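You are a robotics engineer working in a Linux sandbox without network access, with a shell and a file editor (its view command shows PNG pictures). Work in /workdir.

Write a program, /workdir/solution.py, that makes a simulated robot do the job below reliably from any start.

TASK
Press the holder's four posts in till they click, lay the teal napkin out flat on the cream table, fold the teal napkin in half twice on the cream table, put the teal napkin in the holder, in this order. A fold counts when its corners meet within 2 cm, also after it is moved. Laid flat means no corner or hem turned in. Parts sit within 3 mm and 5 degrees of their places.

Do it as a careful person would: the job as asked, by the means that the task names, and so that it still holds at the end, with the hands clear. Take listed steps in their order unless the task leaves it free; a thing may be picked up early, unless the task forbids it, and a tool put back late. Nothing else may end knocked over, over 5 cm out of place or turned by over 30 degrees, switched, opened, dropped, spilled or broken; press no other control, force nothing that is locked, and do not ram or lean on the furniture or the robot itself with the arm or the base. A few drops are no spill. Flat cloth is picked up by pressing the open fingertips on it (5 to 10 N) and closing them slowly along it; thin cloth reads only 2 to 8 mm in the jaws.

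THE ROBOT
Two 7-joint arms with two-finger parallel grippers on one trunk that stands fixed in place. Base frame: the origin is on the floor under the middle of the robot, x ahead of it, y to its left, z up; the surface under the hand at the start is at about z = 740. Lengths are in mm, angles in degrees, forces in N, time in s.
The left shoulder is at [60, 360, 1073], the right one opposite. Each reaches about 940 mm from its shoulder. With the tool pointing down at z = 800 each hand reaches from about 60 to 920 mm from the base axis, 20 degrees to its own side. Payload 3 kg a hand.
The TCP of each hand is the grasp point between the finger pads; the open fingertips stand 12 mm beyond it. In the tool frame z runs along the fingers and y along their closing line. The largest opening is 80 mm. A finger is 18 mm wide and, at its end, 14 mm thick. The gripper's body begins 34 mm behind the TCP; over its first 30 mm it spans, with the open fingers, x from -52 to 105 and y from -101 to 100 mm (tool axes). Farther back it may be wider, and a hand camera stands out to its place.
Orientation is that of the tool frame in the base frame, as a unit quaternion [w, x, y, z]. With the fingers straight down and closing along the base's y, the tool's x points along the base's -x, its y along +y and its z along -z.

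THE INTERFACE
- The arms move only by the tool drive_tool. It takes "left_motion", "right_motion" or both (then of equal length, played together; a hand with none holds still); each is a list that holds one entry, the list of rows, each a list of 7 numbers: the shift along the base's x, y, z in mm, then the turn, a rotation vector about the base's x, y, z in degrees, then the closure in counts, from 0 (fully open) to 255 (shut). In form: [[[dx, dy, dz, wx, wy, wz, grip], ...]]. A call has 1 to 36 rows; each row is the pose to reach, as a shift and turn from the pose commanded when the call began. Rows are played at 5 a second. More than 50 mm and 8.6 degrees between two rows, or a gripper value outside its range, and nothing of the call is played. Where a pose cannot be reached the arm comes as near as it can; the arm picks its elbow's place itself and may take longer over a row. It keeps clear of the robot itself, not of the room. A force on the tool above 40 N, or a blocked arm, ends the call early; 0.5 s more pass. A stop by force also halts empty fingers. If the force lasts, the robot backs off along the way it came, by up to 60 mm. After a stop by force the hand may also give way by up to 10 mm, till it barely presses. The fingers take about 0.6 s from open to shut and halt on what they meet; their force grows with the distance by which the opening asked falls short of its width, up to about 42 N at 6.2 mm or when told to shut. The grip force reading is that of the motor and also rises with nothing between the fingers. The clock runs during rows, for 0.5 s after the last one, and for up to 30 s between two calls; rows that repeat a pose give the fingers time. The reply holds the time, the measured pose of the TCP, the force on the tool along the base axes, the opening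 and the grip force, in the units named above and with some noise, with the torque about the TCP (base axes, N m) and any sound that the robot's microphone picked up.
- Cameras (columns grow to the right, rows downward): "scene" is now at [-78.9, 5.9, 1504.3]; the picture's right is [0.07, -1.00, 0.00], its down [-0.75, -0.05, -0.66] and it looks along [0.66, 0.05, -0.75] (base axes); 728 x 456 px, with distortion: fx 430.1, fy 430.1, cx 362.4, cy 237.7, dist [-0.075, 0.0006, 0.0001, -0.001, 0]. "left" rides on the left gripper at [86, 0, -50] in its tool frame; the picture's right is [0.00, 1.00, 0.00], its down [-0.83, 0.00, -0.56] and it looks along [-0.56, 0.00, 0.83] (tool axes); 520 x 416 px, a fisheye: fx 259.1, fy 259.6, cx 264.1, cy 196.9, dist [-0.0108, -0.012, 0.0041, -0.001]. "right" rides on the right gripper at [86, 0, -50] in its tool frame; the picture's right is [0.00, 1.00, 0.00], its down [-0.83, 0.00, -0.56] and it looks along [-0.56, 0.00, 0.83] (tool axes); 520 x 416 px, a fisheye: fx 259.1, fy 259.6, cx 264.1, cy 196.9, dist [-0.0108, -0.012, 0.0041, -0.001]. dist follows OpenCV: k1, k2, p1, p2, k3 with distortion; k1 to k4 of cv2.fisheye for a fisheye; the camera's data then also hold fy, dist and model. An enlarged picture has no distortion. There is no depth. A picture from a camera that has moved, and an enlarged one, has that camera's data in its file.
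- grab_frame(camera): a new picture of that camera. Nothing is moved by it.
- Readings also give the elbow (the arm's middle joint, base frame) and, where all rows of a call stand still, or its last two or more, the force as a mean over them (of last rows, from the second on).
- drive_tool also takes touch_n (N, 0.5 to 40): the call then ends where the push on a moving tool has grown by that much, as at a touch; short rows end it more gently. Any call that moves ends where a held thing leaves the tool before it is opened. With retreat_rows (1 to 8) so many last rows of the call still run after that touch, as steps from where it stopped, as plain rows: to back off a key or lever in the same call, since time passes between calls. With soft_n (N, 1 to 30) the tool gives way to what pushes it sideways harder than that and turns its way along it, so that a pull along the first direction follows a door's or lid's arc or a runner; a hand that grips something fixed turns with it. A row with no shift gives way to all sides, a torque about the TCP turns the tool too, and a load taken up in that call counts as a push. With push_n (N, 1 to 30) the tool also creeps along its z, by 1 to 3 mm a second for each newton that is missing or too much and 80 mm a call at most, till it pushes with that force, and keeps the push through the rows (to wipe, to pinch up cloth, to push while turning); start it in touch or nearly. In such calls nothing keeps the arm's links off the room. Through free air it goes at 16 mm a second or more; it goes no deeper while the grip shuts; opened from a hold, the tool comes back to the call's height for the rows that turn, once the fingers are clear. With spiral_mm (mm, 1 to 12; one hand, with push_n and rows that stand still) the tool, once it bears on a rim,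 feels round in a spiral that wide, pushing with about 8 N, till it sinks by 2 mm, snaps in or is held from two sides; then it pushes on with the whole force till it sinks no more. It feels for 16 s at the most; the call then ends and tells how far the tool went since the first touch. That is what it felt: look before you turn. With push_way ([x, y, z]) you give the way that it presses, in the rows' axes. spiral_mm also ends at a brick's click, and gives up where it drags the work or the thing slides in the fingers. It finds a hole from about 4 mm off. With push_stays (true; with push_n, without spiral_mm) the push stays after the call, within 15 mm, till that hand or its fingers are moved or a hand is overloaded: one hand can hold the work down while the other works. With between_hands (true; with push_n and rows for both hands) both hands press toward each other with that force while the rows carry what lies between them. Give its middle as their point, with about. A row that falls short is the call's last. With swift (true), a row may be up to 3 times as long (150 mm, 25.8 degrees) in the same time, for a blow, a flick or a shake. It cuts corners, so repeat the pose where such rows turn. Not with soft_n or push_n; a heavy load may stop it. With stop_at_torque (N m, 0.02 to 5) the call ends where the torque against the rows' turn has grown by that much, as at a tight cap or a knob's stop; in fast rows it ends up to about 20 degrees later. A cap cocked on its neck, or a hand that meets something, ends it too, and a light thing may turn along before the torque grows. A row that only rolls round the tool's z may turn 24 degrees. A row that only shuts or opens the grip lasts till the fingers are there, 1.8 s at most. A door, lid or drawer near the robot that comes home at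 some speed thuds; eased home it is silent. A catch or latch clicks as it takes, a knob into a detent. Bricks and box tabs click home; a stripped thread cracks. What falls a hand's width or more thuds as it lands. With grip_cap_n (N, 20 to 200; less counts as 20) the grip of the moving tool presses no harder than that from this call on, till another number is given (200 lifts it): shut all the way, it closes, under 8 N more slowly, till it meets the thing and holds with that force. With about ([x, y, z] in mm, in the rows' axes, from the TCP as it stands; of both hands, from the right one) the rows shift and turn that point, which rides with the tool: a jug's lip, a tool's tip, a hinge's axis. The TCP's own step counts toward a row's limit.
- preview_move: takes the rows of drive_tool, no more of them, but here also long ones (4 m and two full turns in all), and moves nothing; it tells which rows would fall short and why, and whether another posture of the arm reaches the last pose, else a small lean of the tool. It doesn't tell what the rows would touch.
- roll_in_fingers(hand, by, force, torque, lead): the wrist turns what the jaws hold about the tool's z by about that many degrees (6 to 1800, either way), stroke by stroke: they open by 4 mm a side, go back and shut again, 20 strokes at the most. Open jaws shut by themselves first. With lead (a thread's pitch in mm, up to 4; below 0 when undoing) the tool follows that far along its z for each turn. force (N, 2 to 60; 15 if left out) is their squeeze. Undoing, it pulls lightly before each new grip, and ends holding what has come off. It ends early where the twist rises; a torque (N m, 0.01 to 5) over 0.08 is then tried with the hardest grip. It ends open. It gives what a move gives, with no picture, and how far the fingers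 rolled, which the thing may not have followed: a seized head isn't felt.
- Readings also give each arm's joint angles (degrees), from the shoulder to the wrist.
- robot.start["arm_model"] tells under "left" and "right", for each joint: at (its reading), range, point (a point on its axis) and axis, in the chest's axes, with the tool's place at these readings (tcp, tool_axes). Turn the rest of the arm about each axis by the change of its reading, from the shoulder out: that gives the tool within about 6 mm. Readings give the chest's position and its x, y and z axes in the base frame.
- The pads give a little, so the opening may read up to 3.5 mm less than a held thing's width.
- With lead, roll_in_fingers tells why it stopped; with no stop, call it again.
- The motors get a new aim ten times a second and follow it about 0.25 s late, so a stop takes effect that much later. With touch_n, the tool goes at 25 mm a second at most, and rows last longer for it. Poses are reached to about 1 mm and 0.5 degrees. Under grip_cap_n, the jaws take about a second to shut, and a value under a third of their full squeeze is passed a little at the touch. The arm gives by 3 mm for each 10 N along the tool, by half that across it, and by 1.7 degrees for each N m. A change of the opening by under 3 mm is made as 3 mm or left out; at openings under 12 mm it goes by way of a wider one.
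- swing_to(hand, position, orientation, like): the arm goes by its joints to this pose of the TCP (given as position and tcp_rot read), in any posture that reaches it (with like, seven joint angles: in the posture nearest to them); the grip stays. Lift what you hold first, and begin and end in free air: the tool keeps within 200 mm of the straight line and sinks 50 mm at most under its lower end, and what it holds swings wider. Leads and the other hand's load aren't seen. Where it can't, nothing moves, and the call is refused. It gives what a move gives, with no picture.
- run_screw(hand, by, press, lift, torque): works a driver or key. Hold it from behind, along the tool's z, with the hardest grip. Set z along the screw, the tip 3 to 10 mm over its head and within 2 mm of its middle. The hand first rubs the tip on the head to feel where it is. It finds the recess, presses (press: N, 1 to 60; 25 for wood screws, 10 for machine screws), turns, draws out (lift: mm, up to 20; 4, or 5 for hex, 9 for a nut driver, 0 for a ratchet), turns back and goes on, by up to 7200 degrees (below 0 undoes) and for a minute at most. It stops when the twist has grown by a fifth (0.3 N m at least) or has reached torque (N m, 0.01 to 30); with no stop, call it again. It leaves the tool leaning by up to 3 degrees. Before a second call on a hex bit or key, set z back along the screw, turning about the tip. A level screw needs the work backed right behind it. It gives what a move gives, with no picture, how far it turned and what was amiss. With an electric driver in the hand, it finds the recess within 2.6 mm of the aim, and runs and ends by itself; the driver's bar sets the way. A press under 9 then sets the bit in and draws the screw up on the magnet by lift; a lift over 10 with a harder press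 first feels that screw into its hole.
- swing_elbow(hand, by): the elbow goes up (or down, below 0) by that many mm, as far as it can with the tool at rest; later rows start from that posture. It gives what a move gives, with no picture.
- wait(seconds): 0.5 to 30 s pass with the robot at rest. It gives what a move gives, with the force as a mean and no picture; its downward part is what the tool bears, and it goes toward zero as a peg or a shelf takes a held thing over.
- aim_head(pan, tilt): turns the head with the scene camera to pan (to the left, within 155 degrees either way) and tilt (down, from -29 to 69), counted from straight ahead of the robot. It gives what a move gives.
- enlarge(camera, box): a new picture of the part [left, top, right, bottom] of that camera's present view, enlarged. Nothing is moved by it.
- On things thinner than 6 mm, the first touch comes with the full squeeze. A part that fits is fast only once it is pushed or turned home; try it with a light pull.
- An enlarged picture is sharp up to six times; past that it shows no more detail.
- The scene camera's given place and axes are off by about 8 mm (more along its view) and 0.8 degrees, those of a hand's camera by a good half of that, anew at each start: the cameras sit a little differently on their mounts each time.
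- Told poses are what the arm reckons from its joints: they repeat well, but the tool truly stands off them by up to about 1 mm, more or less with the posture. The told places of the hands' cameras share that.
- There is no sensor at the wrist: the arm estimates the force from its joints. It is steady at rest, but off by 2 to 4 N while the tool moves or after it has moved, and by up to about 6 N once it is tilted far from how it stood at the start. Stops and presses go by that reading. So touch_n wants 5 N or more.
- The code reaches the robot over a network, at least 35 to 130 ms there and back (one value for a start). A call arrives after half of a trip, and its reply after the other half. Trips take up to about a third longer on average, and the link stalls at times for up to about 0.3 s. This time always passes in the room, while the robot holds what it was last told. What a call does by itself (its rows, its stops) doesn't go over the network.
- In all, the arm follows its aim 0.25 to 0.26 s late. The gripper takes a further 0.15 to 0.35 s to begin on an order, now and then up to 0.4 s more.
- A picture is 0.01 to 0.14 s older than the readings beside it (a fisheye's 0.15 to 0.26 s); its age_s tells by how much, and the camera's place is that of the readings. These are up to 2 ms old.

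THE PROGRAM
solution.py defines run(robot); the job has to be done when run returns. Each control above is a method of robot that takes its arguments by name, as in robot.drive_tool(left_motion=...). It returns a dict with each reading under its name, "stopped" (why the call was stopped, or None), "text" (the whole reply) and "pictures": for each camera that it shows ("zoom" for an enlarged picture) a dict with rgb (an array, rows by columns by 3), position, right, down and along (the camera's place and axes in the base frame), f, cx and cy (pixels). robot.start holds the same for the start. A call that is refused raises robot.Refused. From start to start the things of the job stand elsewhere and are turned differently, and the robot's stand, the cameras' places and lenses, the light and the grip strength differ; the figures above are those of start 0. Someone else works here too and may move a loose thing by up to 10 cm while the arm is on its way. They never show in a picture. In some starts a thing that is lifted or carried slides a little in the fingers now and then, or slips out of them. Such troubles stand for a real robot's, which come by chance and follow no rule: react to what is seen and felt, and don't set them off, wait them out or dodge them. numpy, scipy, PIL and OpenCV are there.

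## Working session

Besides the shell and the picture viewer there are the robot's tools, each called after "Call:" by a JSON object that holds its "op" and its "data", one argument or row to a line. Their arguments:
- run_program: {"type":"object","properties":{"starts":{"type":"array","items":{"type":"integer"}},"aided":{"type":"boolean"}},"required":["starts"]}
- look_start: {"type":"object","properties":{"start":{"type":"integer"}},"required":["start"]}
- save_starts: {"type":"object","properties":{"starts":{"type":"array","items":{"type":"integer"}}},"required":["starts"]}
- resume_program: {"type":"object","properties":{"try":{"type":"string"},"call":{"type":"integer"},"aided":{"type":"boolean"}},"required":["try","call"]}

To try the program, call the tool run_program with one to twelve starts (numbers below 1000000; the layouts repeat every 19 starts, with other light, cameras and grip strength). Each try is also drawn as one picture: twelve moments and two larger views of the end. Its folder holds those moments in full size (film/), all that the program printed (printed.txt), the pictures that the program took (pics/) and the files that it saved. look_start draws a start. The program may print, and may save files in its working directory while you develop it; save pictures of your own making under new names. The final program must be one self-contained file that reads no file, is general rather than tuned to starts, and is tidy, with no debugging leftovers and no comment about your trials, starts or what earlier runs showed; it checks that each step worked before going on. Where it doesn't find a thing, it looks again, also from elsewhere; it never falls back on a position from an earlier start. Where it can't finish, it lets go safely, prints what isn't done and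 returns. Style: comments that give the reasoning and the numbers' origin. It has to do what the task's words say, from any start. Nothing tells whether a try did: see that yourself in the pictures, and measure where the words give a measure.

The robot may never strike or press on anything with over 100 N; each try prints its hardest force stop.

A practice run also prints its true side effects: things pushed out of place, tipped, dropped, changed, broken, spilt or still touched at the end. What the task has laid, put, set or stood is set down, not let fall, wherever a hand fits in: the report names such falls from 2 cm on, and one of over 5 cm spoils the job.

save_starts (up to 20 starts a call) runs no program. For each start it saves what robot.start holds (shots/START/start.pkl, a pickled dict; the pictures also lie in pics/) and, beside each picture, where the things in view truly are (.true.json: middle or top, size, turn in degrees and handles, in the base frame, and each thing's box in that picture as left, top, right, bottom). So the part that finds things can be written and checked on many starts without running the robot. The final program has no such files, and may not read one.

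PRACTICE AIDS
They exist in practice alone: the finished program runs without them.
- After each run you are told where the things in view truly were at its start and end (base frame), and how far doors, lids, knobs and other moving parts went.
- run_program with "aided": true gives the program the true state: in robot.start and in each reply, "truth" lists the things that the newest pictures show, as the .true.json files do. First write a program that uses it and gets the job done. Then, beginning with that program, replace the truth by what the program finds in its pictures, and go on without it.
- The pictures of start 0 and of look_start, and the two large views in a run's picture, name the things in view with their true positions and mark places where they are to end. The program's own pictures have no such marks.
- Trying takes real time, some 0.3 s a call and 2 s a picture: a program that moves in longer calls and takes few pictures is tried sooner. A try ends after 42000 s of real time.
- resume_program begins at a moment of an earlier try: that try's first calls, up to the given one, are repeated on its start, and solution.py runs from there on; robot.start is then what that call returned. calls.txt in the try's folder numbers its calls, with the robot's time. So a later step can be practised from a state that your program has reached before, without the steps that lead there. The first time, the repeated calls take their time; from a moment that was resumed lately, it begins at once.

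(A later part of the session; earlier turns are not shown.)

```bash
cd /workdir; d=$(ls -d runs/* | tail -1); src/lg.sh $d 1,70 290; python src/sheet.py $(basename $d) 4 400 right zoom
```

```text
 pinch 7 44 [(754.4), (754.7)] [(6.1), (7.3)] w [1.3, 2]
 ELBOW [222, 436.1, 1346.1] <[565.2 229.5 901. ] yaw -135> [-49.5, 24.2, 63.4, 131.4, -32.9, 42.2, -97.8]
 stop: row 11 (left hand): the arm was blocked (forearm on something outside) {'left': <[565.2 229.5 901. ] yaw -135>, 'right': <[444.2 108.9 898.5] yaw 45>}
 ELBOW [227.1, 427, 1345.9] <[564.2 227.5 890.3] yaw -135> [-44.7, 23.5, 58.5, 131.6, -31.6, 40.1, -98.5]
 stop: row 4 (left hand): the arm was blocked (forearm on something outside) {'left': <[564.2 227.5 890.3] yaw -135>, 'right': <[442.8 110.3 888.2] yaw 45>}
 ELBOW [238, 430, 1338.1] <[564.4 227.7 873.6] yaw -135> [-42.2, 25.6, 55.4, 131.4, -34.5, 38.7, -96.5]
 ELBOW [246.9, 432.2, 1331] <[564.5 227.7 859.9] yaw -135> [-40.3, 27.3, 53, 131.2, -36.7, 37.5, -95.1]
 ELBOW [258.1, 433.9, 1321.9] <[564.5 227.8 841.6] yaw -135> [-37.7, 29.5, 49.8, 130.8, -39.7, 36, -93.2]
 ELBOW [269.9, 435.1, 1311] <[564.7 227.4 822.3] yaw -135> [-35.2, 31.9, 46.7, 130, -42.6, 34.5, -91.2]
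 ELBOW [295.1, 435, 1287.1] <[564.5 227.4 781.3] yaw -135> [-30.2, 37, 40.5, 128.1, -48.1, 31.6, -87.6]
 ELBOW [285.9, 434.9, 1297.1] <[564.4 227.4 796.4] yaw -135> [-31.8, 35.1, 42.6, 128.9, -46, 32.6, -89]
 pinch 10 44 [(822.3), (810.2)] [(-1.3), (0.9)] w [0, 0]
 ELBOW [285.9, 434.9, 1297.1] <[564.4 227.4 796.4] yaw -135> [-31.8, 35.1, 42.6, 128.9, -46, 32.6, -89]
 ELBOW [309.1, 433.1, 1271.2] <[564.4 227.8 755.1] yaw -135> [-27.2, 40.3, 36.6, 126.5, -51.3, 29.6, -85.4]
 ELBOW [309.1, 433.1, 1271.2] <[564.7 228.1 754.7] yaw -135> [-27.2, 40.3, 36.6, 126.4, -51.3, 29.6, -85.4]
 ELBOW [282.8, 432.9, 1299.9] <[564. 227.4 800.2] yaw -135> [-31.9, 34.3, 42.8, 129.2, -45.1, 32.7, -89.5]
 pinch 15 44 [(753.8), (754.5)] [(15.2), (15.5)] w [1.8, 2]
 pinch 10 60 [(753.9), (754.5)] [(9.8), (9.4)] w [2.1, 3.2]
 ELBOW [309, 411, 1278.1] <[605.8 186.9 799.6] yaw -135> [-23.5, 39.3, 39.9, 119, -42.7, 36.8, -89.6]
 pinch 10 44 [(753.9), (754.4)] [(9.7), (10.7)] w [1.7, 1.7]
 pinch 22 44 [(753.8), (754.1)] [(21.1), (21.6)] w [2, 11.2]
 ELBOW [202, 437, 1356.9] <[565.8 221.5 942.5] yaw -135> [-57.8, 22.3, 74.1, 130.3, -29.9, 46.9, -99.1]
 stop: row 10 (left hand): the arm was blocked (forearm on something outside) {'left': <[565.8 221.5 942.5] yaw -135>, 'right': <[449. 111.1 943.8] yaw 45>}
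 ELBOW [210.8, 437.9, 1352] <[563.2 221.1 923.8] yaw -136 lean [1. 0.3]> [-54.5, 23.4, 70.1, 131.4, -32.9, 44.3, -97.2]
 stop: row 5 (left hand): the arm was blocked (forearm on something outside) {'left': <[563.2 221.1 923.8] yaw -136 lean [1. 0.3]>, 'right': <[448. 111.1 923.9] yaw 45>}
 ELBOW [217, 438, 1348.1] <[563.8 220.2 914.4] yaw -136 lean [1.2 0.6]> [-52.1, 24.1, 67.6, 131.3, -34.8, 43.4, -95.8]
 stop: row 5 (left hand): the arm was blocked (forearm on something outside) {'left': <[563.8 220.2 914.4] yaw -136 lean [1.2 0.6]>, 'right': <[449.1 111.6 912. ] yaw 45>}
 ELBOW [222.9, 437.9, 1344.8] <[564.8 218.9 906.2] yaw -136 lean [1.5 1. ]> [-50, 25, 65.5, 131.2, -36.5, 42.7, -94.6]
 stop: row 5 (left hand): the arm was blocked (forearm on something outside) {'left': <[564.8 218.9 906.2] yaw -136 lean [1.5 1. ]>, 'right': <[449.1 111.4 897. ] yaw 45>}
 ELBOW [229, 438.1, 1341] <[564.7 217.2 897.4] yaw -136 lean [1.6 1.3]> [-48, 25.9, 63.4, 131.1, -38.3, 42, -93.3]
 stop: row 5 (left hand): the arm was blocked (forearm on something outside) {'left': <[564.7 217.2 897.4] yaw -136 lean [1.6 1.3]>, 'right': <[449.5 111. 890.6] yaw 45>}
 ELBOW [235.9, 439, 1337] <[564.7 215.9 887.7] yaw -136 lean [1.8 1.3]> [-46.2, 26.9, 61.4, 131, -39.9, 41.1, -92.2]
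 ELBOW [235.9, 438, 1336.8] <[565.7 215.3 887.9] yaw -136 lean [1.8 1.3]> [-46, 26.9, 61.3, 130.9, -40.1, 41.2, -92]
 stop: row 1 (left hand): the arm was blocked (forearm on something outside) {'left': <[565.7 215.3 887.9] yaw -136 lean [1.8 1.3]>, 'right': <[448.7 111.3 882.1] yaw 45>}
 ELBOW [234.9, 436.9, 1338] <[565.3 214.4 888.8] yaw -136 lean [1.9 1.4]> [-46.1, 26.7, 61.6, 130.9, -39.9, 41.3, -92.1]
 stop: row 2 (left hand): the arm was blocked {'left': <[565.3 214.4 888.8] yaw -136 lean [1.9 1.4]>, 'right': <[449.5 110.9 883.3] yaw 45>}
 pinch 7 70 [(887.7), (881.6)] [(0.7), (0.6)] w [37.9, 21.7]
 ELBOW [234.9, 436.9, 1338] <[565.3 214.4 888.8] yaw -136 lean [1.9 1.4]> [-46.1, 26.7, 61.6, 130.9, -39.9, 41.3, -92.1]
 ELBOW [240.9, 427, 1337] <[565. 213.9 875.3] yaw -136 lean [1.9 1.4]> [-41.2, 26.1, 56.3, 131.1, -39, 38.8, -92.5]
 stop: row 4 (left hand): the arm was blocked {'left': <[565. 213.9 875.3] yaw -136 lean [1.9 1.4]>, 'right': <[448.9 110.9 868.6] yaw 45>}
 ELBOW [240.9, 427, 1337] <[564.9 213.7 875.4] yaw -136 lean [1.9 1.4]> [-41.2, 26.1, 56.3, 131.2, -39.1, 38.8, -92.5]
 ELBOW [286.9, 430.9, 1297.1] <[564.3 213.8 800. ] yaw -136 lean [1.9 1.4]> [-31.2, 35.2, 43.7, 128.7, -50.8, 33.1, -84.5]
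 ELBOW [285.9, 425.7, 1299] <[563.6 212. 800.6] yaw -136 lean [1.9 1.4]> [-30.1, 34.6, 42.9, 128.9, -49.8, 32.6, -84.9]
 stop: row 1 (left hand): the arm was blocked (forearm on something outside) {'left': <[563.6 212. 800.6] yaw -136 lean [1.9 1.4]>, 'right': <[448.9 110.9 800.1] yaw 45>}
SEE end area 57.8 [([[405, 145, 749], [613, -92, 752], [618, -94, 744], [458, 160, 741]], 0.45, 761)] t 997.7
9 pictures
```

View /workdir/v/a.png

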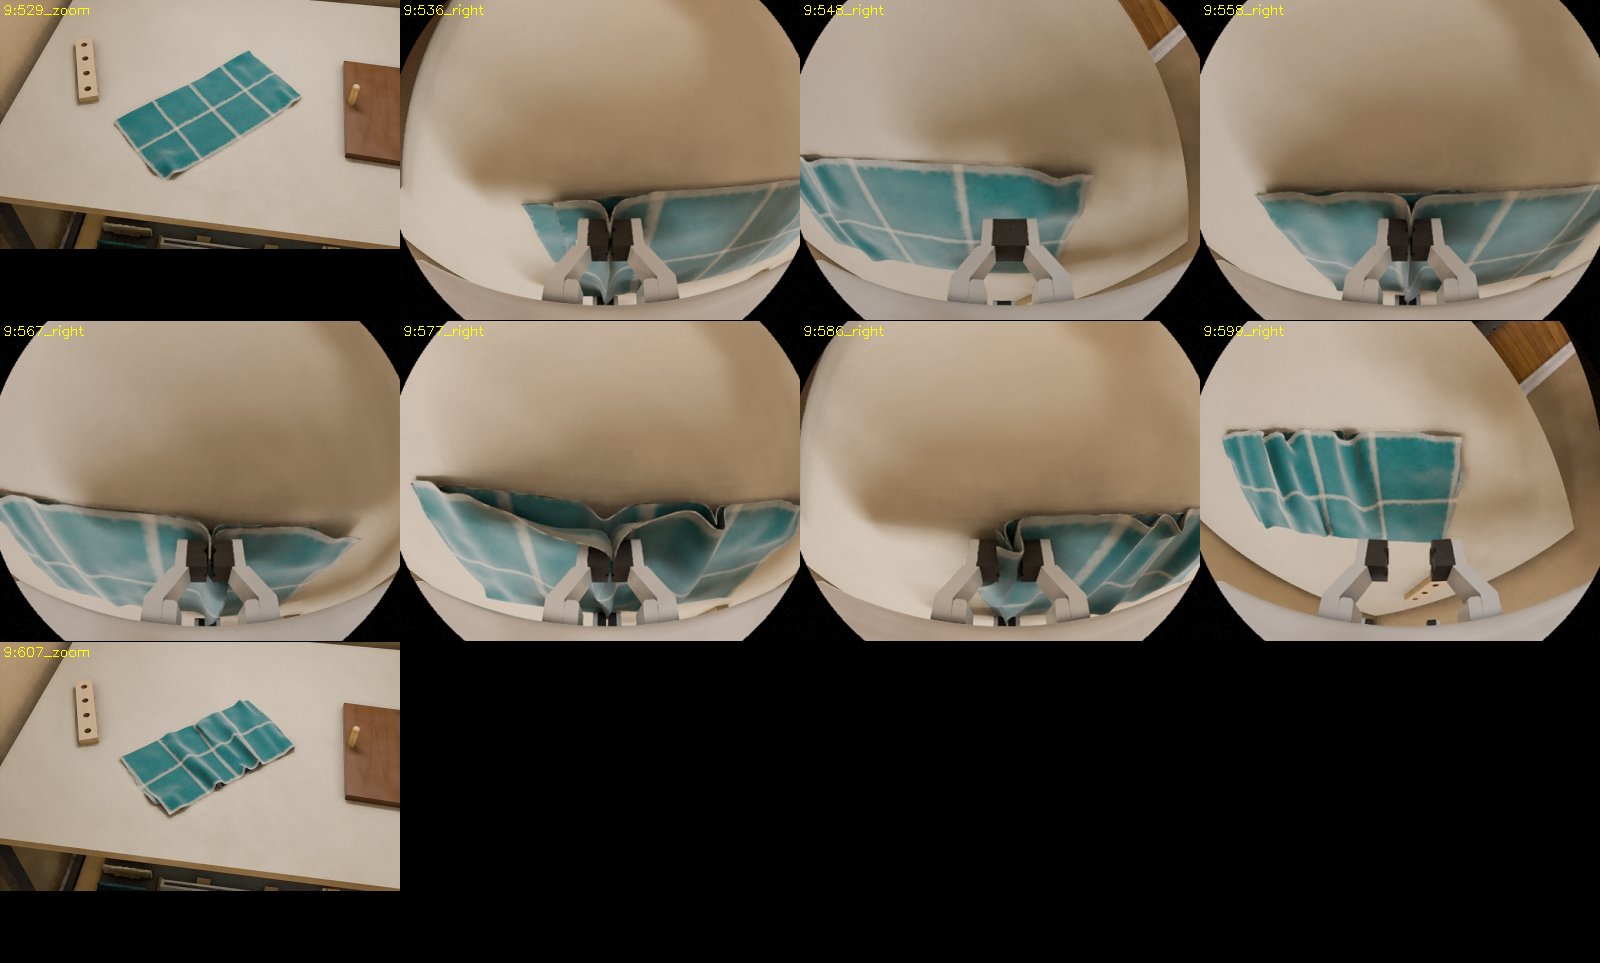

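```bash
cd /workdir; sed -i 's/grep -v "   holder/grep -v "ELBOW\\|   holder/' src/lg.sh; cat > src/e_shape.py <<'E'
# ---- Making out the napkin ----

NAPKIN = 372.0      # its side; pale lines part it into four by four cells
CELL = 83.0         # the teal of a cell
HEM = 5.0           # the pale border outside the teal


class Tip:
    """A point of the outline: its place, the way out from it, its opening angle, and whether it is a true corner."""

    def __init__(self, place, out, opening):
        self.place, self.out, self.opening, self.true = place, out, opening, False
    def __repr__(self): return f"{'C' if self.true else 't'}{self.place.astype(int)}"  # DEV


class Outline:
    """The napkin as one view shows it, taken to lie at one height."""

    def __init__(self, view, cream, chart, level=TABLE_Z + 2):
        self.chart = chart
        grid = chart.grid(level)
        tint = view.sample(grid, tints(view, cream))[..., 0] * seen(view, grid)
        self.teal = tint < min(-0.15, 0.45 * np.median(tint[tint < -0.15])) if np.any(tint < -0.15) else tint < -0.15
        # Closing by 14 mm bridges the pale lines.
        size = 2 * round(7 / chart.step) + 1
        whole = cv2.morphologyEx(self.teal.astype(np.uint8), cv2.MORPH_CLOSE,
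                                 cv2.getStructuringElement(cv2.MORPH_ELLIPSE, (size, size)))
        contours = cv2.findContours(whole, cv2.RETR_EXTERNAL, cv2.CHAIN_APPROX_NONE)[0]
        contour = max(contours, key=cv2.contourArea, default=np.zeros((1, 1, 2), np.int32))
        self.area = cv2.contourArea(contour) * chart.step ** 2
        self.found = self.area > CELL ** 2
        if self.found:
            points = ndimage.gaussian_filter1d(chart.places(contour[:, 0]), 1.0, axis=0, mode="wrap")
            way = np.r_[0, np.cumsum(np.linalg.norm(np.roll(points, -1, 0) - points, axis=1))]
            marks = np.arange(0, way[-1], 2.0)
            self.points = np.transpose([np.interp(marks, way[:-1], column, period=way[-1]) for column in points.T])
            self.mask = chart.mask(self.points)
            self.middle = chart.places(np.argwhere(self.mask).mean(0)[::-1])
            self.tips = self.find_tips()
            self.mark_corners()

    def find_tips(self):
        """The outline's points, judged over 40 mm to each side."""
        back, ahead = np.roll(self.points, 20, 0) - self.points, np.roll(self.points, -20, 0) - self.points
        back, ahead = (v / np.linalg.norm(v, axis=1, keepdims=True) for v in (back, ahead))
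        turn = np.degrees(np.arctan2(ahead[:, 0] * back[:, 1] - ahead[:, 1] * back[:, 0], np.sum(ahead * back, 1)))
        opening = (turn * np.sign(cv2.contourArea(self.points.astype(np.float32), True))) % 360
        sharp = (opening == ndimage.minimum_filter1d(opening, 25, mode="wrap")) & (opening < 150)
        return [Tip(self.points[i], unit(-back[i] - ahead[i]), opening[i]) for i in np.flatnonzero(sharp)]

    def mark_corners(self):
        """A true corner is the tip of a whole cell; a fold cuts its cells short."""
        labels, count = ndimage.label(ndimage.binary_erosion(self.teal & self.mask))
        for label in range(1, count + 1):
            cell = self.chart.places(np.argwhere(labels == label)[:, ::-1]).astype(np.float32)
            if not 0.55 < len(cell) * (self.chart.step / CELL) ** 2 < 1.25:
                continue
            box = cv2.minAreaRect(cell)
            fill = len(cell) * self.chart.step ** 2 / np.prod(box[1])
            if fill < 0.72 or min(box[1]) < 0.7 * CELL or max(box[1]) > 1.2 * CELL:
                continue
            for tip in self.tips:
                for vertex in cv2.boxPoints(box):
                    out = unit(vertex - box[0])
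                    if dist(vertex, tip.place) < 17 and tip.opening < 120 and out @ tip.out > 0.9:
                        tip.true, tip.out = True, out
E
cat > /tmp/vis.py <<'E'
import sys; sys.path.insert(0,'/workdir/src')
from dev import *
m=load_mod()
ims=[];W=int(sys.argv[1]); cols=int(sys.argv[2])
for d in sys.argv[3:]:
  d,_,sel=d.partition(':')
  for dd in sorted(glob.glob(f'/workdir/runs/{d}*' if '_start' not in d else f'/workdir/runs/{d}')):
    if not os.path.exists(dd+'/seen.pkl'): continue
    S=[s for s in pickle.load(open(dd+'/seen.pkl','rb')) if s.get('camera','scene')=='scene']
    for i in ([k for k in eval(sel) if -len(S)<=k<len(S)] if sel else range(len(S))):
        s=S[i]; v=m.View(s['picture'],s['mount'])
        o=m.Outline(v,s['cream'],m.Chart(s['table'],np.array([400.,495.]),1.5))
        ch=m.Chart(o.middle if o.found else (600,70),np.array([250.,270.]),1.5)
        im=np.clip(255*(v.sample(ch.grid(742))/255.)**.7,0,255).astype(np.uint8).copy()
        P=lambda p: tuple(map(int,ch.cells(p)))
        if s['truth']:
            for k,c in enumerate(np.array(s['truth']['own_corners'])):
                cv2.putText(im,str(k),tuple(np.array(P(v.on_level(v.project(c),742)[0]))+(-5,6)),0,.6,(255,0,0),2)
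        if o.found:
            for t in o.tips: cv2.circle(im,P(t.place),14 if t.true else 4,(255,255,0) if t.true else (0,0,255),2)
        for p in s.get('marks',[]): cv2.drawMarker(im,P(p),(255,0,255),1,16,2)
        cv2.putText(im,dd.split('start')[1]+':'+s['tag']+(' %.2f'%s['truth']['lies_open'] if s['truth'] else ''),(3,20),0,.75,(255,255,255),2)
        ims.append(im)
sheet(ims,cols,W)
E
python /tmp/vis.py 230 8 016_start0:0,2,4,5,6 016_start2:0,1,4,5 016_start7:0,2,3,5 016_start9:0,1,3,4,5 018:1,2 019:1,2 020:3,4
```

```text
(no output)
```

View /workdir/v/a.png

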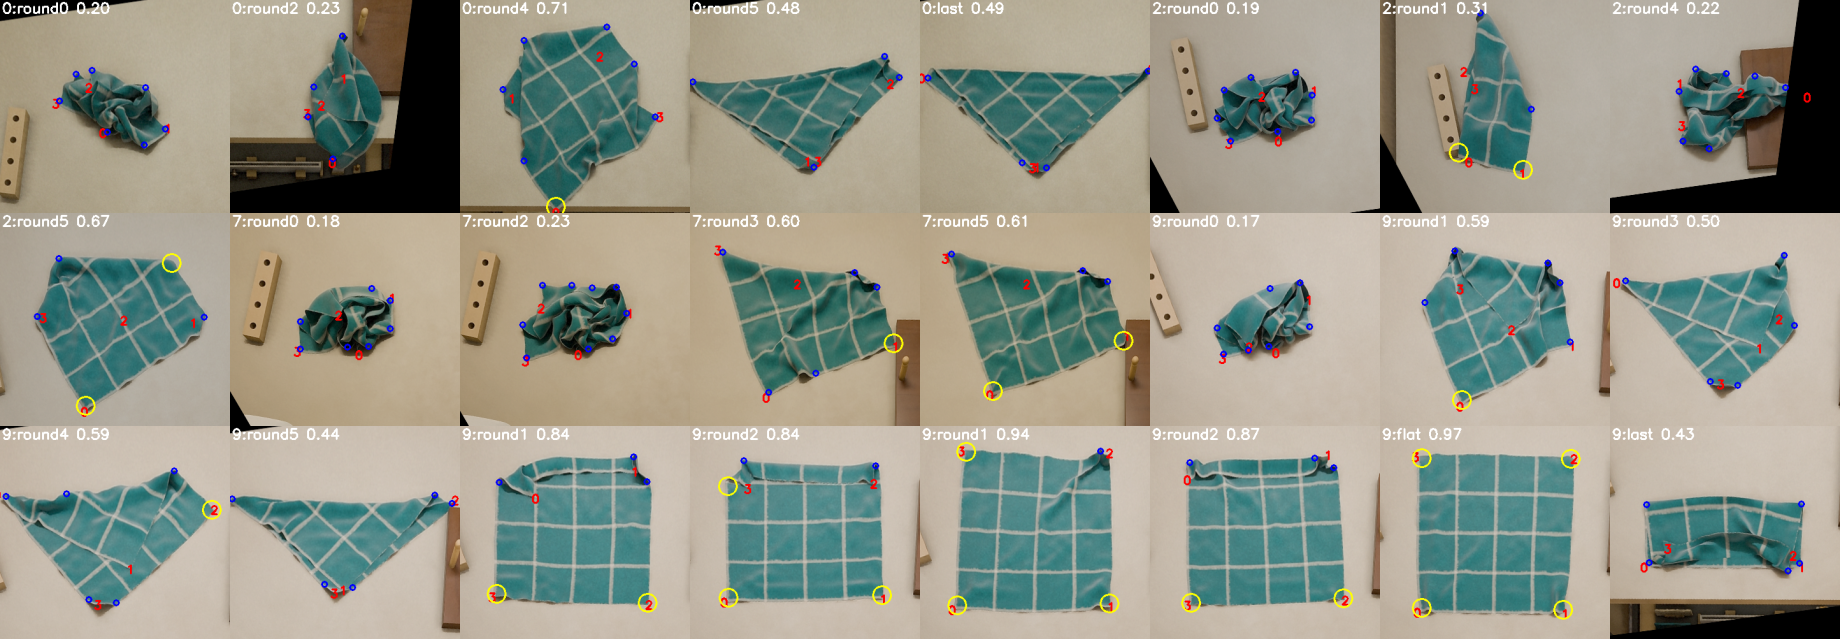

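```bash
cd /workdir; ls src; wc -l src/*.py; cat src/a_core.py
```

```text
a_core.py
b_vision.py
base0.py
build.py
c_room.py
d_posts.py
dev.py
e_shape.py
f_cloth.py
layouts.py
lg.sh
sheet.py
x1.py
x2.py
x3.py
x4.py
z1.py
z2.py
z3.py
z4.py
z5.py
z6.py
z6h.py
z7.py
zdev.py
   335 src/a_core.py
   287 src/b_vision.py
    63 src/base0.py
    20 src/build.py
   266 src/c_room.py
   371 src/d_posts.py
    34 src/dev.py
    66 src/e_shape.py
    74 src/f_cloth.py
    13 src/layouts.py
    28 src/sheet.py
    26 src/x1.py
    31 src/x2.py
     8 src/x3.py
    24 src/x4.py
    15 src/z1.py
    93 src/z2.py
    74 src/z3.py
    47 src/z4.py
    63 src/z5.py
    53 src/z6.py
    45 src/z6h.py
    55 src/z7.py
    14 src/zdev.py
  2105 total
import math

import cv2
import numpy as np
from scipy import ndimage, optimize
from scipy.spatial.transform import Rotation
import time, pickle, json  # DEV
np.set_printoptions(precision=1, suppress=True, linewidth=200)  # DEV
def log(*a): open("log.txt", "a").write(" ".join(str(x) for x in a) + "\n")  # DEV

# Lengths are in mm, angles in degrees, forces in N; places are in the base frame.

# ---- The robot, from its description ----
HANDS = ("left", "right")
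OTHER = {"left": "right", "right": "left"}
SIDE = {"left": 1.0, "right": -1.0}
SHOULDER = {"left": np.array([60.0, 360.0, 1073.0]), "right": np.array([60.0, -360.0, 1073.0])}
DOWN = np.diag([-1.0, 1.0, -1.0])   # fingers down, hand camera toward the robot
UP = np.array([0.0, 0.0, 1.0])
FULL_OPEN = 80.0
TIP = 12.0                          # the fingertips stand this far beyond the TCP
WRIST_BACK, WRIST_OFF = 207.0, 88.0  # the wrist's middle from the TCP (arm model)
ARM_MAX, ARM_MIN = 690.0, 245.0     # shoulder to wrist: 719 stretched, 225 folded, less a margin
ROLL_RANGE = {"left": (-195.0, 105.0), "right": (-105.0, 195.0)}  # last joint, less 14 degrees
MAX_ROWS = 36

TABLE_Z = 740.0


class Trouble(Exception):
    """A step has failed in a way that trying again does not mend."""


# ---- Geometry ----

def unit(v):
    v = np.asarray(v, float)
    return v / max(np.linalg.norm(v), 1e-9)


def heading(deg):
    """The level unit vector at that angle from the base's x."""
    return np.array([math.cos(math.radians(deg)), math.sin(math.radians(deg))])


def angle_of(v):
    return math.degrees(math.atan2(v[1], v[0]))


def wrap(deg, period=360.0):
    return (deg + period / 2) % period - period / 2


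def left_of(v):
    return np.array([-v[1], v[0]])


def at(xy, z):
    return np.array([xy[0], xy[1], z], float)


def dist(a, b):
    return float(np.linalg.norm(np.asarray(a, float) - np.asarray(b, float)))


def placed(points, pose):
    """Points of a thing's own plane in the base frame; its pose is (x, y, angle)."""
    u = heading(pose[2])
    return np.asarray(pose[:2]) + np.asarray(points, float) @ np.array([u, left_of(u)])


def rectangle(length, width):
    return np.array([[-1, -1], [1, -1], [1, 1], [-1, 1]]) * [length / 2, width / 2]


class Pose:
    """A tool pose: the TCP, a yaw about the vertical and a lean.

    At yaw 0 the hand camera looks along +x and the jaws close along y. The
    lean is a level vector: the fingers point that way by its length in degrees.
    Blending these numbers never winds the wrist the long way round.
    """

    def __init__(self, p, yaw=0.0, lean=(0.0, 0.0)):
        self.p, self.yaw, self.lean = np.array(p, float), float(yaw), np.array(lean, float)

    @property
    def rot(self):
        swing = Rotation.from_rotvec([self.lean[1], -self.lean[0], 0.0], degrees=True)
        return (swing * Rotation.from_euler("z", self.yaw, degrees=True)).as_matrix() @ DOWN

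    def moved(self, shift):
        return Pose(self.p + shift, self.yaw, self.lean)

    @property
    def tilt(self):
        return float(self.lean @ heading(self.yaw))

    def at_height(self, z):
        return Pose(at(self.p, z), self.yaw, self.lean)

    def blend(self, other, t):
        return Pose(self.p + t * (other.p - self.p), self.yaw + t * (other.yaw - self.yaw),
                    self.lean + t * (other.lean - self.lean))
    def __repr__(self): return f"<{self.p} yaw {self.yaw:.0f} lean {self.lean}>"  # DEV


def tilted(p, yaw, tilt):
    """A pose tilted about the jaws' closing line, so both fingertips stay level; above 0 the camera dips."""
    return Pose(p, yaw, tilt * heading(yaw))


def bearing(hand, p):
    """The direction from that hand's shoulder to a place."""
    return angle_of(np.asarray(p)[:2] - SHOULDER[hand][:2])


def wrist_of(hand, pose):
    z = pose.rot[:, 2]
    flange = pose.p - WRIST_BACK * z
    # The wrist's middle lies beside the tool's axis, toward the forearm, which comes from above.
    back = SHOULDER[hand] + 150.0 * UP - flange
    return flange + WRIST_OFF * unit(back - (back @ z) * z)


def stretch(hand, pose):
    return dist(wrist_of(hand, pose), SHOULDER[hand])


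def reaches(hand, pose, spare=0.0):
    low, high = ROLL_RANGE[hand]
    return (ARM_MIN + spare <= stretch(hand, pose) <= ARM_MAX - spare
            and low <= pose.yaw - bearing(hand, pose.p) <= high)


# ---- Cameras ----

class View:
    """A picture with its camera's place, corrected by a mount error (turn, shift in its axes)."""

    def __init__(self, picture, error=np.zeros(6)):
        self.picture, self.rgb = picture, picture["rgb"]
        told = np.array([picture["right"], picture["down"], picture["along"]], float).T
        told = Rotation.from_matrix(told).as_matrix()
        self.axes = told @ Rotation.from_rotvec(error[:3], degrees=True).as_matrix()
        self.eye = np.asarray(picture["position"], float) + told @ error[3:]
        self.focal = np.array([picture["f"], picture.get("fy", picture["f"])])
        self.middle = np.array([picture["cx"], picture["cy"]])
        self.size = np.array(self.rgb.shape[1::-1])

    def project(self, points):
        """The pixels of points (any shape ending in 3)."""
        c = (np.asarray(points, float) - self.eye) @ self.axes
        k, model = self.picture.get("dist"), self.picture.get("model")
        if model == "fisheye":
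            r = np.maximum(np.hypot(c[..., 0], c[..., 1]), 1e-9)
            t = np.arctan2(r, c[..., 2])
            bent = t * (1 + k[0] * t ** 2 + k[1] * t ** 4 + k[2] * t ** 6 + k[3] * t ** 8)
            xy = c[..., :2] * (np.where(t < 1.5, bent, 9.0) / r)[..., None]
        else:
            xy = c[..., :2] / np.maximum(c[..., 2:], 1.0)
            if model == "radial":
                x, y = np.clip(xy[..., 0], -1.5, 1.5), np.clip(xy[..., 1], -1.5, 1.5)
                r2 = x * x + y * y
                gain = 1 + k[0] * r2 + k[1] * r2 ** 2 + k[4] * r2 ** 3
                xy = np.stack([x * gain + 2 * k[2] * x * y + k[3] * (r2 + 2 * x * x),
                               y * gain + k[2] * (r2 + 2 * y * y) + 2 * k[3] * x * y], -1)
        return xy * self.focal + self.middle

    def rays(self, pixels):
        """Unit directions in the base frame through pixels (n by 2)."""
        xy = (np.asarray(pixels, float).reshape(-1, 1, 2) - self.middle) / self.focal
        k, model = self.picture.get("dist"), self.picture.get("model")
        if model == "fisheye":
            xy = cv2.fisheye.undistortPoints(xy, np.eye(3), np.asarray(k, float))
        elif model == "radial":
            xy = cv2.undistortPoints(xy, np.eye(3), np.asarray(k, float))
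        d = np.c_[xy.reshape(-1, 2), np.ones(len(xy))] @ self.axes.T
        return d / np.linalg.norm(d, axis=1, keepdims=True)

    def on_level(self, pixels, z):
        """Where the rays through pixels meet the level plane at height z (n by 2)."""
        d = self.rays(pixels)
        return (self.eye + d * ((z - self.eye[2]) / np.minimum(d[:, 2], -1e-3))[:, None])[:, :2]

    def sample(self, points, image=None):
        """The picture's values at points (rows by columns by 3); 0 outside the picture."""
        uv = self.project(points).astype(np.float32)
        return cv2.remap(self.rgb if image is None else image, uv[..., 0], uv[..., 1], cv2.INTER_LINEAR)


class Chart:
    """A level map seen from above, with x up and y to the left, `step` mm to a cell."""

    def __init__(self, centre, half, step):
        self.step = step
        self.origin = np.asarray(centre[:2], float) + half
        self.shape = tuple(np.round(np.ones(2) * 2 * half / step).astype(int) + 1)

    def places(self, cells):
        return self.origin - np.asarray(cells, float)[..., ::-1] * self.step

    def cells(self, places):
        """(column, row) of places."""
        return ((self.origin - np.asarray(places, float)[..., :2]) / self.step)[..., ::-1]

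    def grid(self, z):
        rows, cols = np.indices(self.shape)
        return np.dstack([self.places(np.dstack([cols, rows])), np.full(self.shape, float(z))])

    def mask(self, polygon):
        out = np.zeros(self.shape, np.uint8)
        cv2.fillPoly(out, [np.round(self.cells(polygon) * 16).astype(np.int32)], 1, shift=4)
        return out > 0


# ---- The robot's calls ----

class Rig:
    """Keeps the latest readings and turns poses into rows."""

    def __init__(self, robot):
        self.robot = robot
        self.now = dict(robot.start)
        self.opening = {h: self.width(h) if self.width(h) > 16 else 0.0 for h in HANDS}
        self.mount = {c: np.zeros(6) for c in ("scene",) + HANDS}
        self.clicks = 0

    def note(self, reply):
        self.now.update(reply)
        self.clicks += "snap" in str(reply.get("heard"))
        if reply.get("heard"): log("      heard", reply["heard"], self.now["time_s"])  # DEV
        if self.now["left_elbow"][1] > 410: log("      ELBOW", self.now["left_elbow"], self.pose("left"), self.now["left_joint angles"])  # DEV
        return reply

    def width(self, hand):
        return self.now[hand + "_width"]

    def force(self, hand):
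        return np.array(self.now[hand + "_wrist_force"], float)

    def rot(self, hand):
        w, x, y, z = self.now[hand + "_tcp_rot"]
        return Rotation.from_quat([x, y, z, w]).as_matrix()

    def pose(self, hand):
        rot, p = self.rot(hand), self.now[hand + "_position"]
        z = rot[:, 2]
        lean = unit(z[:2]) * math.degrees(math.acos(np.clip(-z[2], -1, 1)))
        yaw = angle_of((Pose(p, 0.0, lean).rot @ DOWN).T @ -rot[:, 0])
        middle = bearing(hand, p) + np.mean(ROLL_RANGE[hand])
        return Pose(p, middle + wrap(yaw - middle), lean)

    def play(self, rows, **options):
        """Plays {hand: [(pose or None for 'stay', opening), ...]}; a stop ends it."""
        count = len(next(iter(rows.values())))
        base = {h: (self.pose(h).p, self.rot(h)) for h in rows}
        for first in range(0, count, MAX_ROWS):
            motions = {}
            for hand, steps in rows.items():
                p0, rot0 = base[hand]
                out = []
                for pose, opening in steps[first:first + MAX_ROWS]:
                    p, rot = (p0, rot0) if pose is None else (pose.p, pose.rot)
                    turn = Rotation.from_matrix(rot @ rot0.T).as_rotvec(degrees=True)
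                    out.append([*map(float, p - p0), *map(float, turn),
                                int(round(255 * (1 - opening / FULL_OPEN)))])
                base[hand], self.opening[hand] = (p, rot), opening
                motions[hand + "_motion"] = [out]
            reply = self.note(self.robot.drive_tool(**motions, **options))
            if reply["stopped"]:
                log("      stop:", reply["stopped"][:110], {h: self.pose(h) for h in rows})  # DEV
                break
        return reply

    def follow(self, ways, speed=200.0, opening=None, rest=0, **options):
        """Takes the hands through {hand: [poses]} together, starting and ending gently."""
        ways = {h: [self.pose(h)] + list(w) for h, w in ways.items()}
        legs = len(next(iter(ways.values()))) - 1
        # Each leg's length in rows: five rows a second, at most 45 mm and 7.5 degrees a row.
        spans = [max(max(dist(w[i].p, w[i + 1].p) / min(speed / 5, 45.0),
                         math.hypot(w[i + 1].yaw - w[i].yaw, dist(w[i].lean, w[i + 1].lean)) / 7.0, 1e-3)
                     for w in ways.values()) for i in range(legs)]
        marks = np.r_[0.0, np.cumsum(spans)]
        count = math.ceil(marks[-1]) + (1 if marks[-1] > 1.5 else 0)
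        steps = np.ones(count)
        steps[[0, -1]] = 0.5
        times = np.interp(np.cumsum(steps) / steps.sum() * marks[-1], marks, np.arange(legs + 1))
        rows = {}
        for hand, way in ways.items():
            gap = self.opening[hand] if opening is None else opening
            poses = [way[min(int(t), legs - 1)].blend(way[min(int(t), legs - 1) + 1], t - min(int(t), legs - 1))
                     for t in times]
            rows[hand] = [(pose, gap) for pose in poses + poses[-1:] * rest]
        return self.play(rows, **options)

    def go(self, goals, **options):
        return self.follow({h: [pose] for h, pose in goals.items()}, **options)

    def set_jaws(self, hands, opening, rows=1, rest=2, **options):
        """Takes the jaws to that opening in so many rows, with the hands at rest."""
        return self.play({h: [(None, w) for w in np.linspace(self.opening[h], opening, rows + 1)[1:]]
                          + [(None, opening)] * rest for h in hands}, **options)

    def swing(self, hand, pose, joints):
        """Goes to a pose by the joints, to the posture nearest to those angles; by rows if that is refused."""
        x, y, z, w = map(float, Rotation.from_matrix(pose.rot).as_quat())
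        try:
            self.note(self.robot.swing_to(hand=hand, position=pose.p.tolist(), orientation=[w, x, y, z],
                                          like=[float(angle) for angle in joints]))
        except self.robot.Refused:
            log("      swing refused")  # DEV
            self.go({hand: pose})

    def wait(self, seconds):
        return self.note(self.robot.wait(seconds=seconds))

    def look(self, camera):
        picture = self.note(self.robot.grab_frame(camera=camera))["pictures"][camera]
        return View(picture, self.mount[camera])

    def enlarge(self, view, points):
        """The part of the head's present view that holds these points, enlarged."""
        pixels = view.project(points)
        box = np.r_[np.maximum(pixels.min(0), 0), np.minimum(pixels.max(0), view.size - 1)]
        reply = self.note(self.robot.enlarge(camera="scene", box=[int(v) for v in box]))
        return View(reply["pictures"]["zoom"], self.mount["scene"])
# DEV<


def devtruth(rig, name):
    t = rig.now.get("truth") or []
    t = t["things"] if isinstance(t, dict) else t
    return [(x.get("centre"), x.get("tilt"), x.get("yaw")) if "own_corners" not in x else (np.array(x["own_corners"]).astype(int).tolist(), x["lies_open"], x["top_z"]) for x in t if x["name"] == name]
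# DEV>
```

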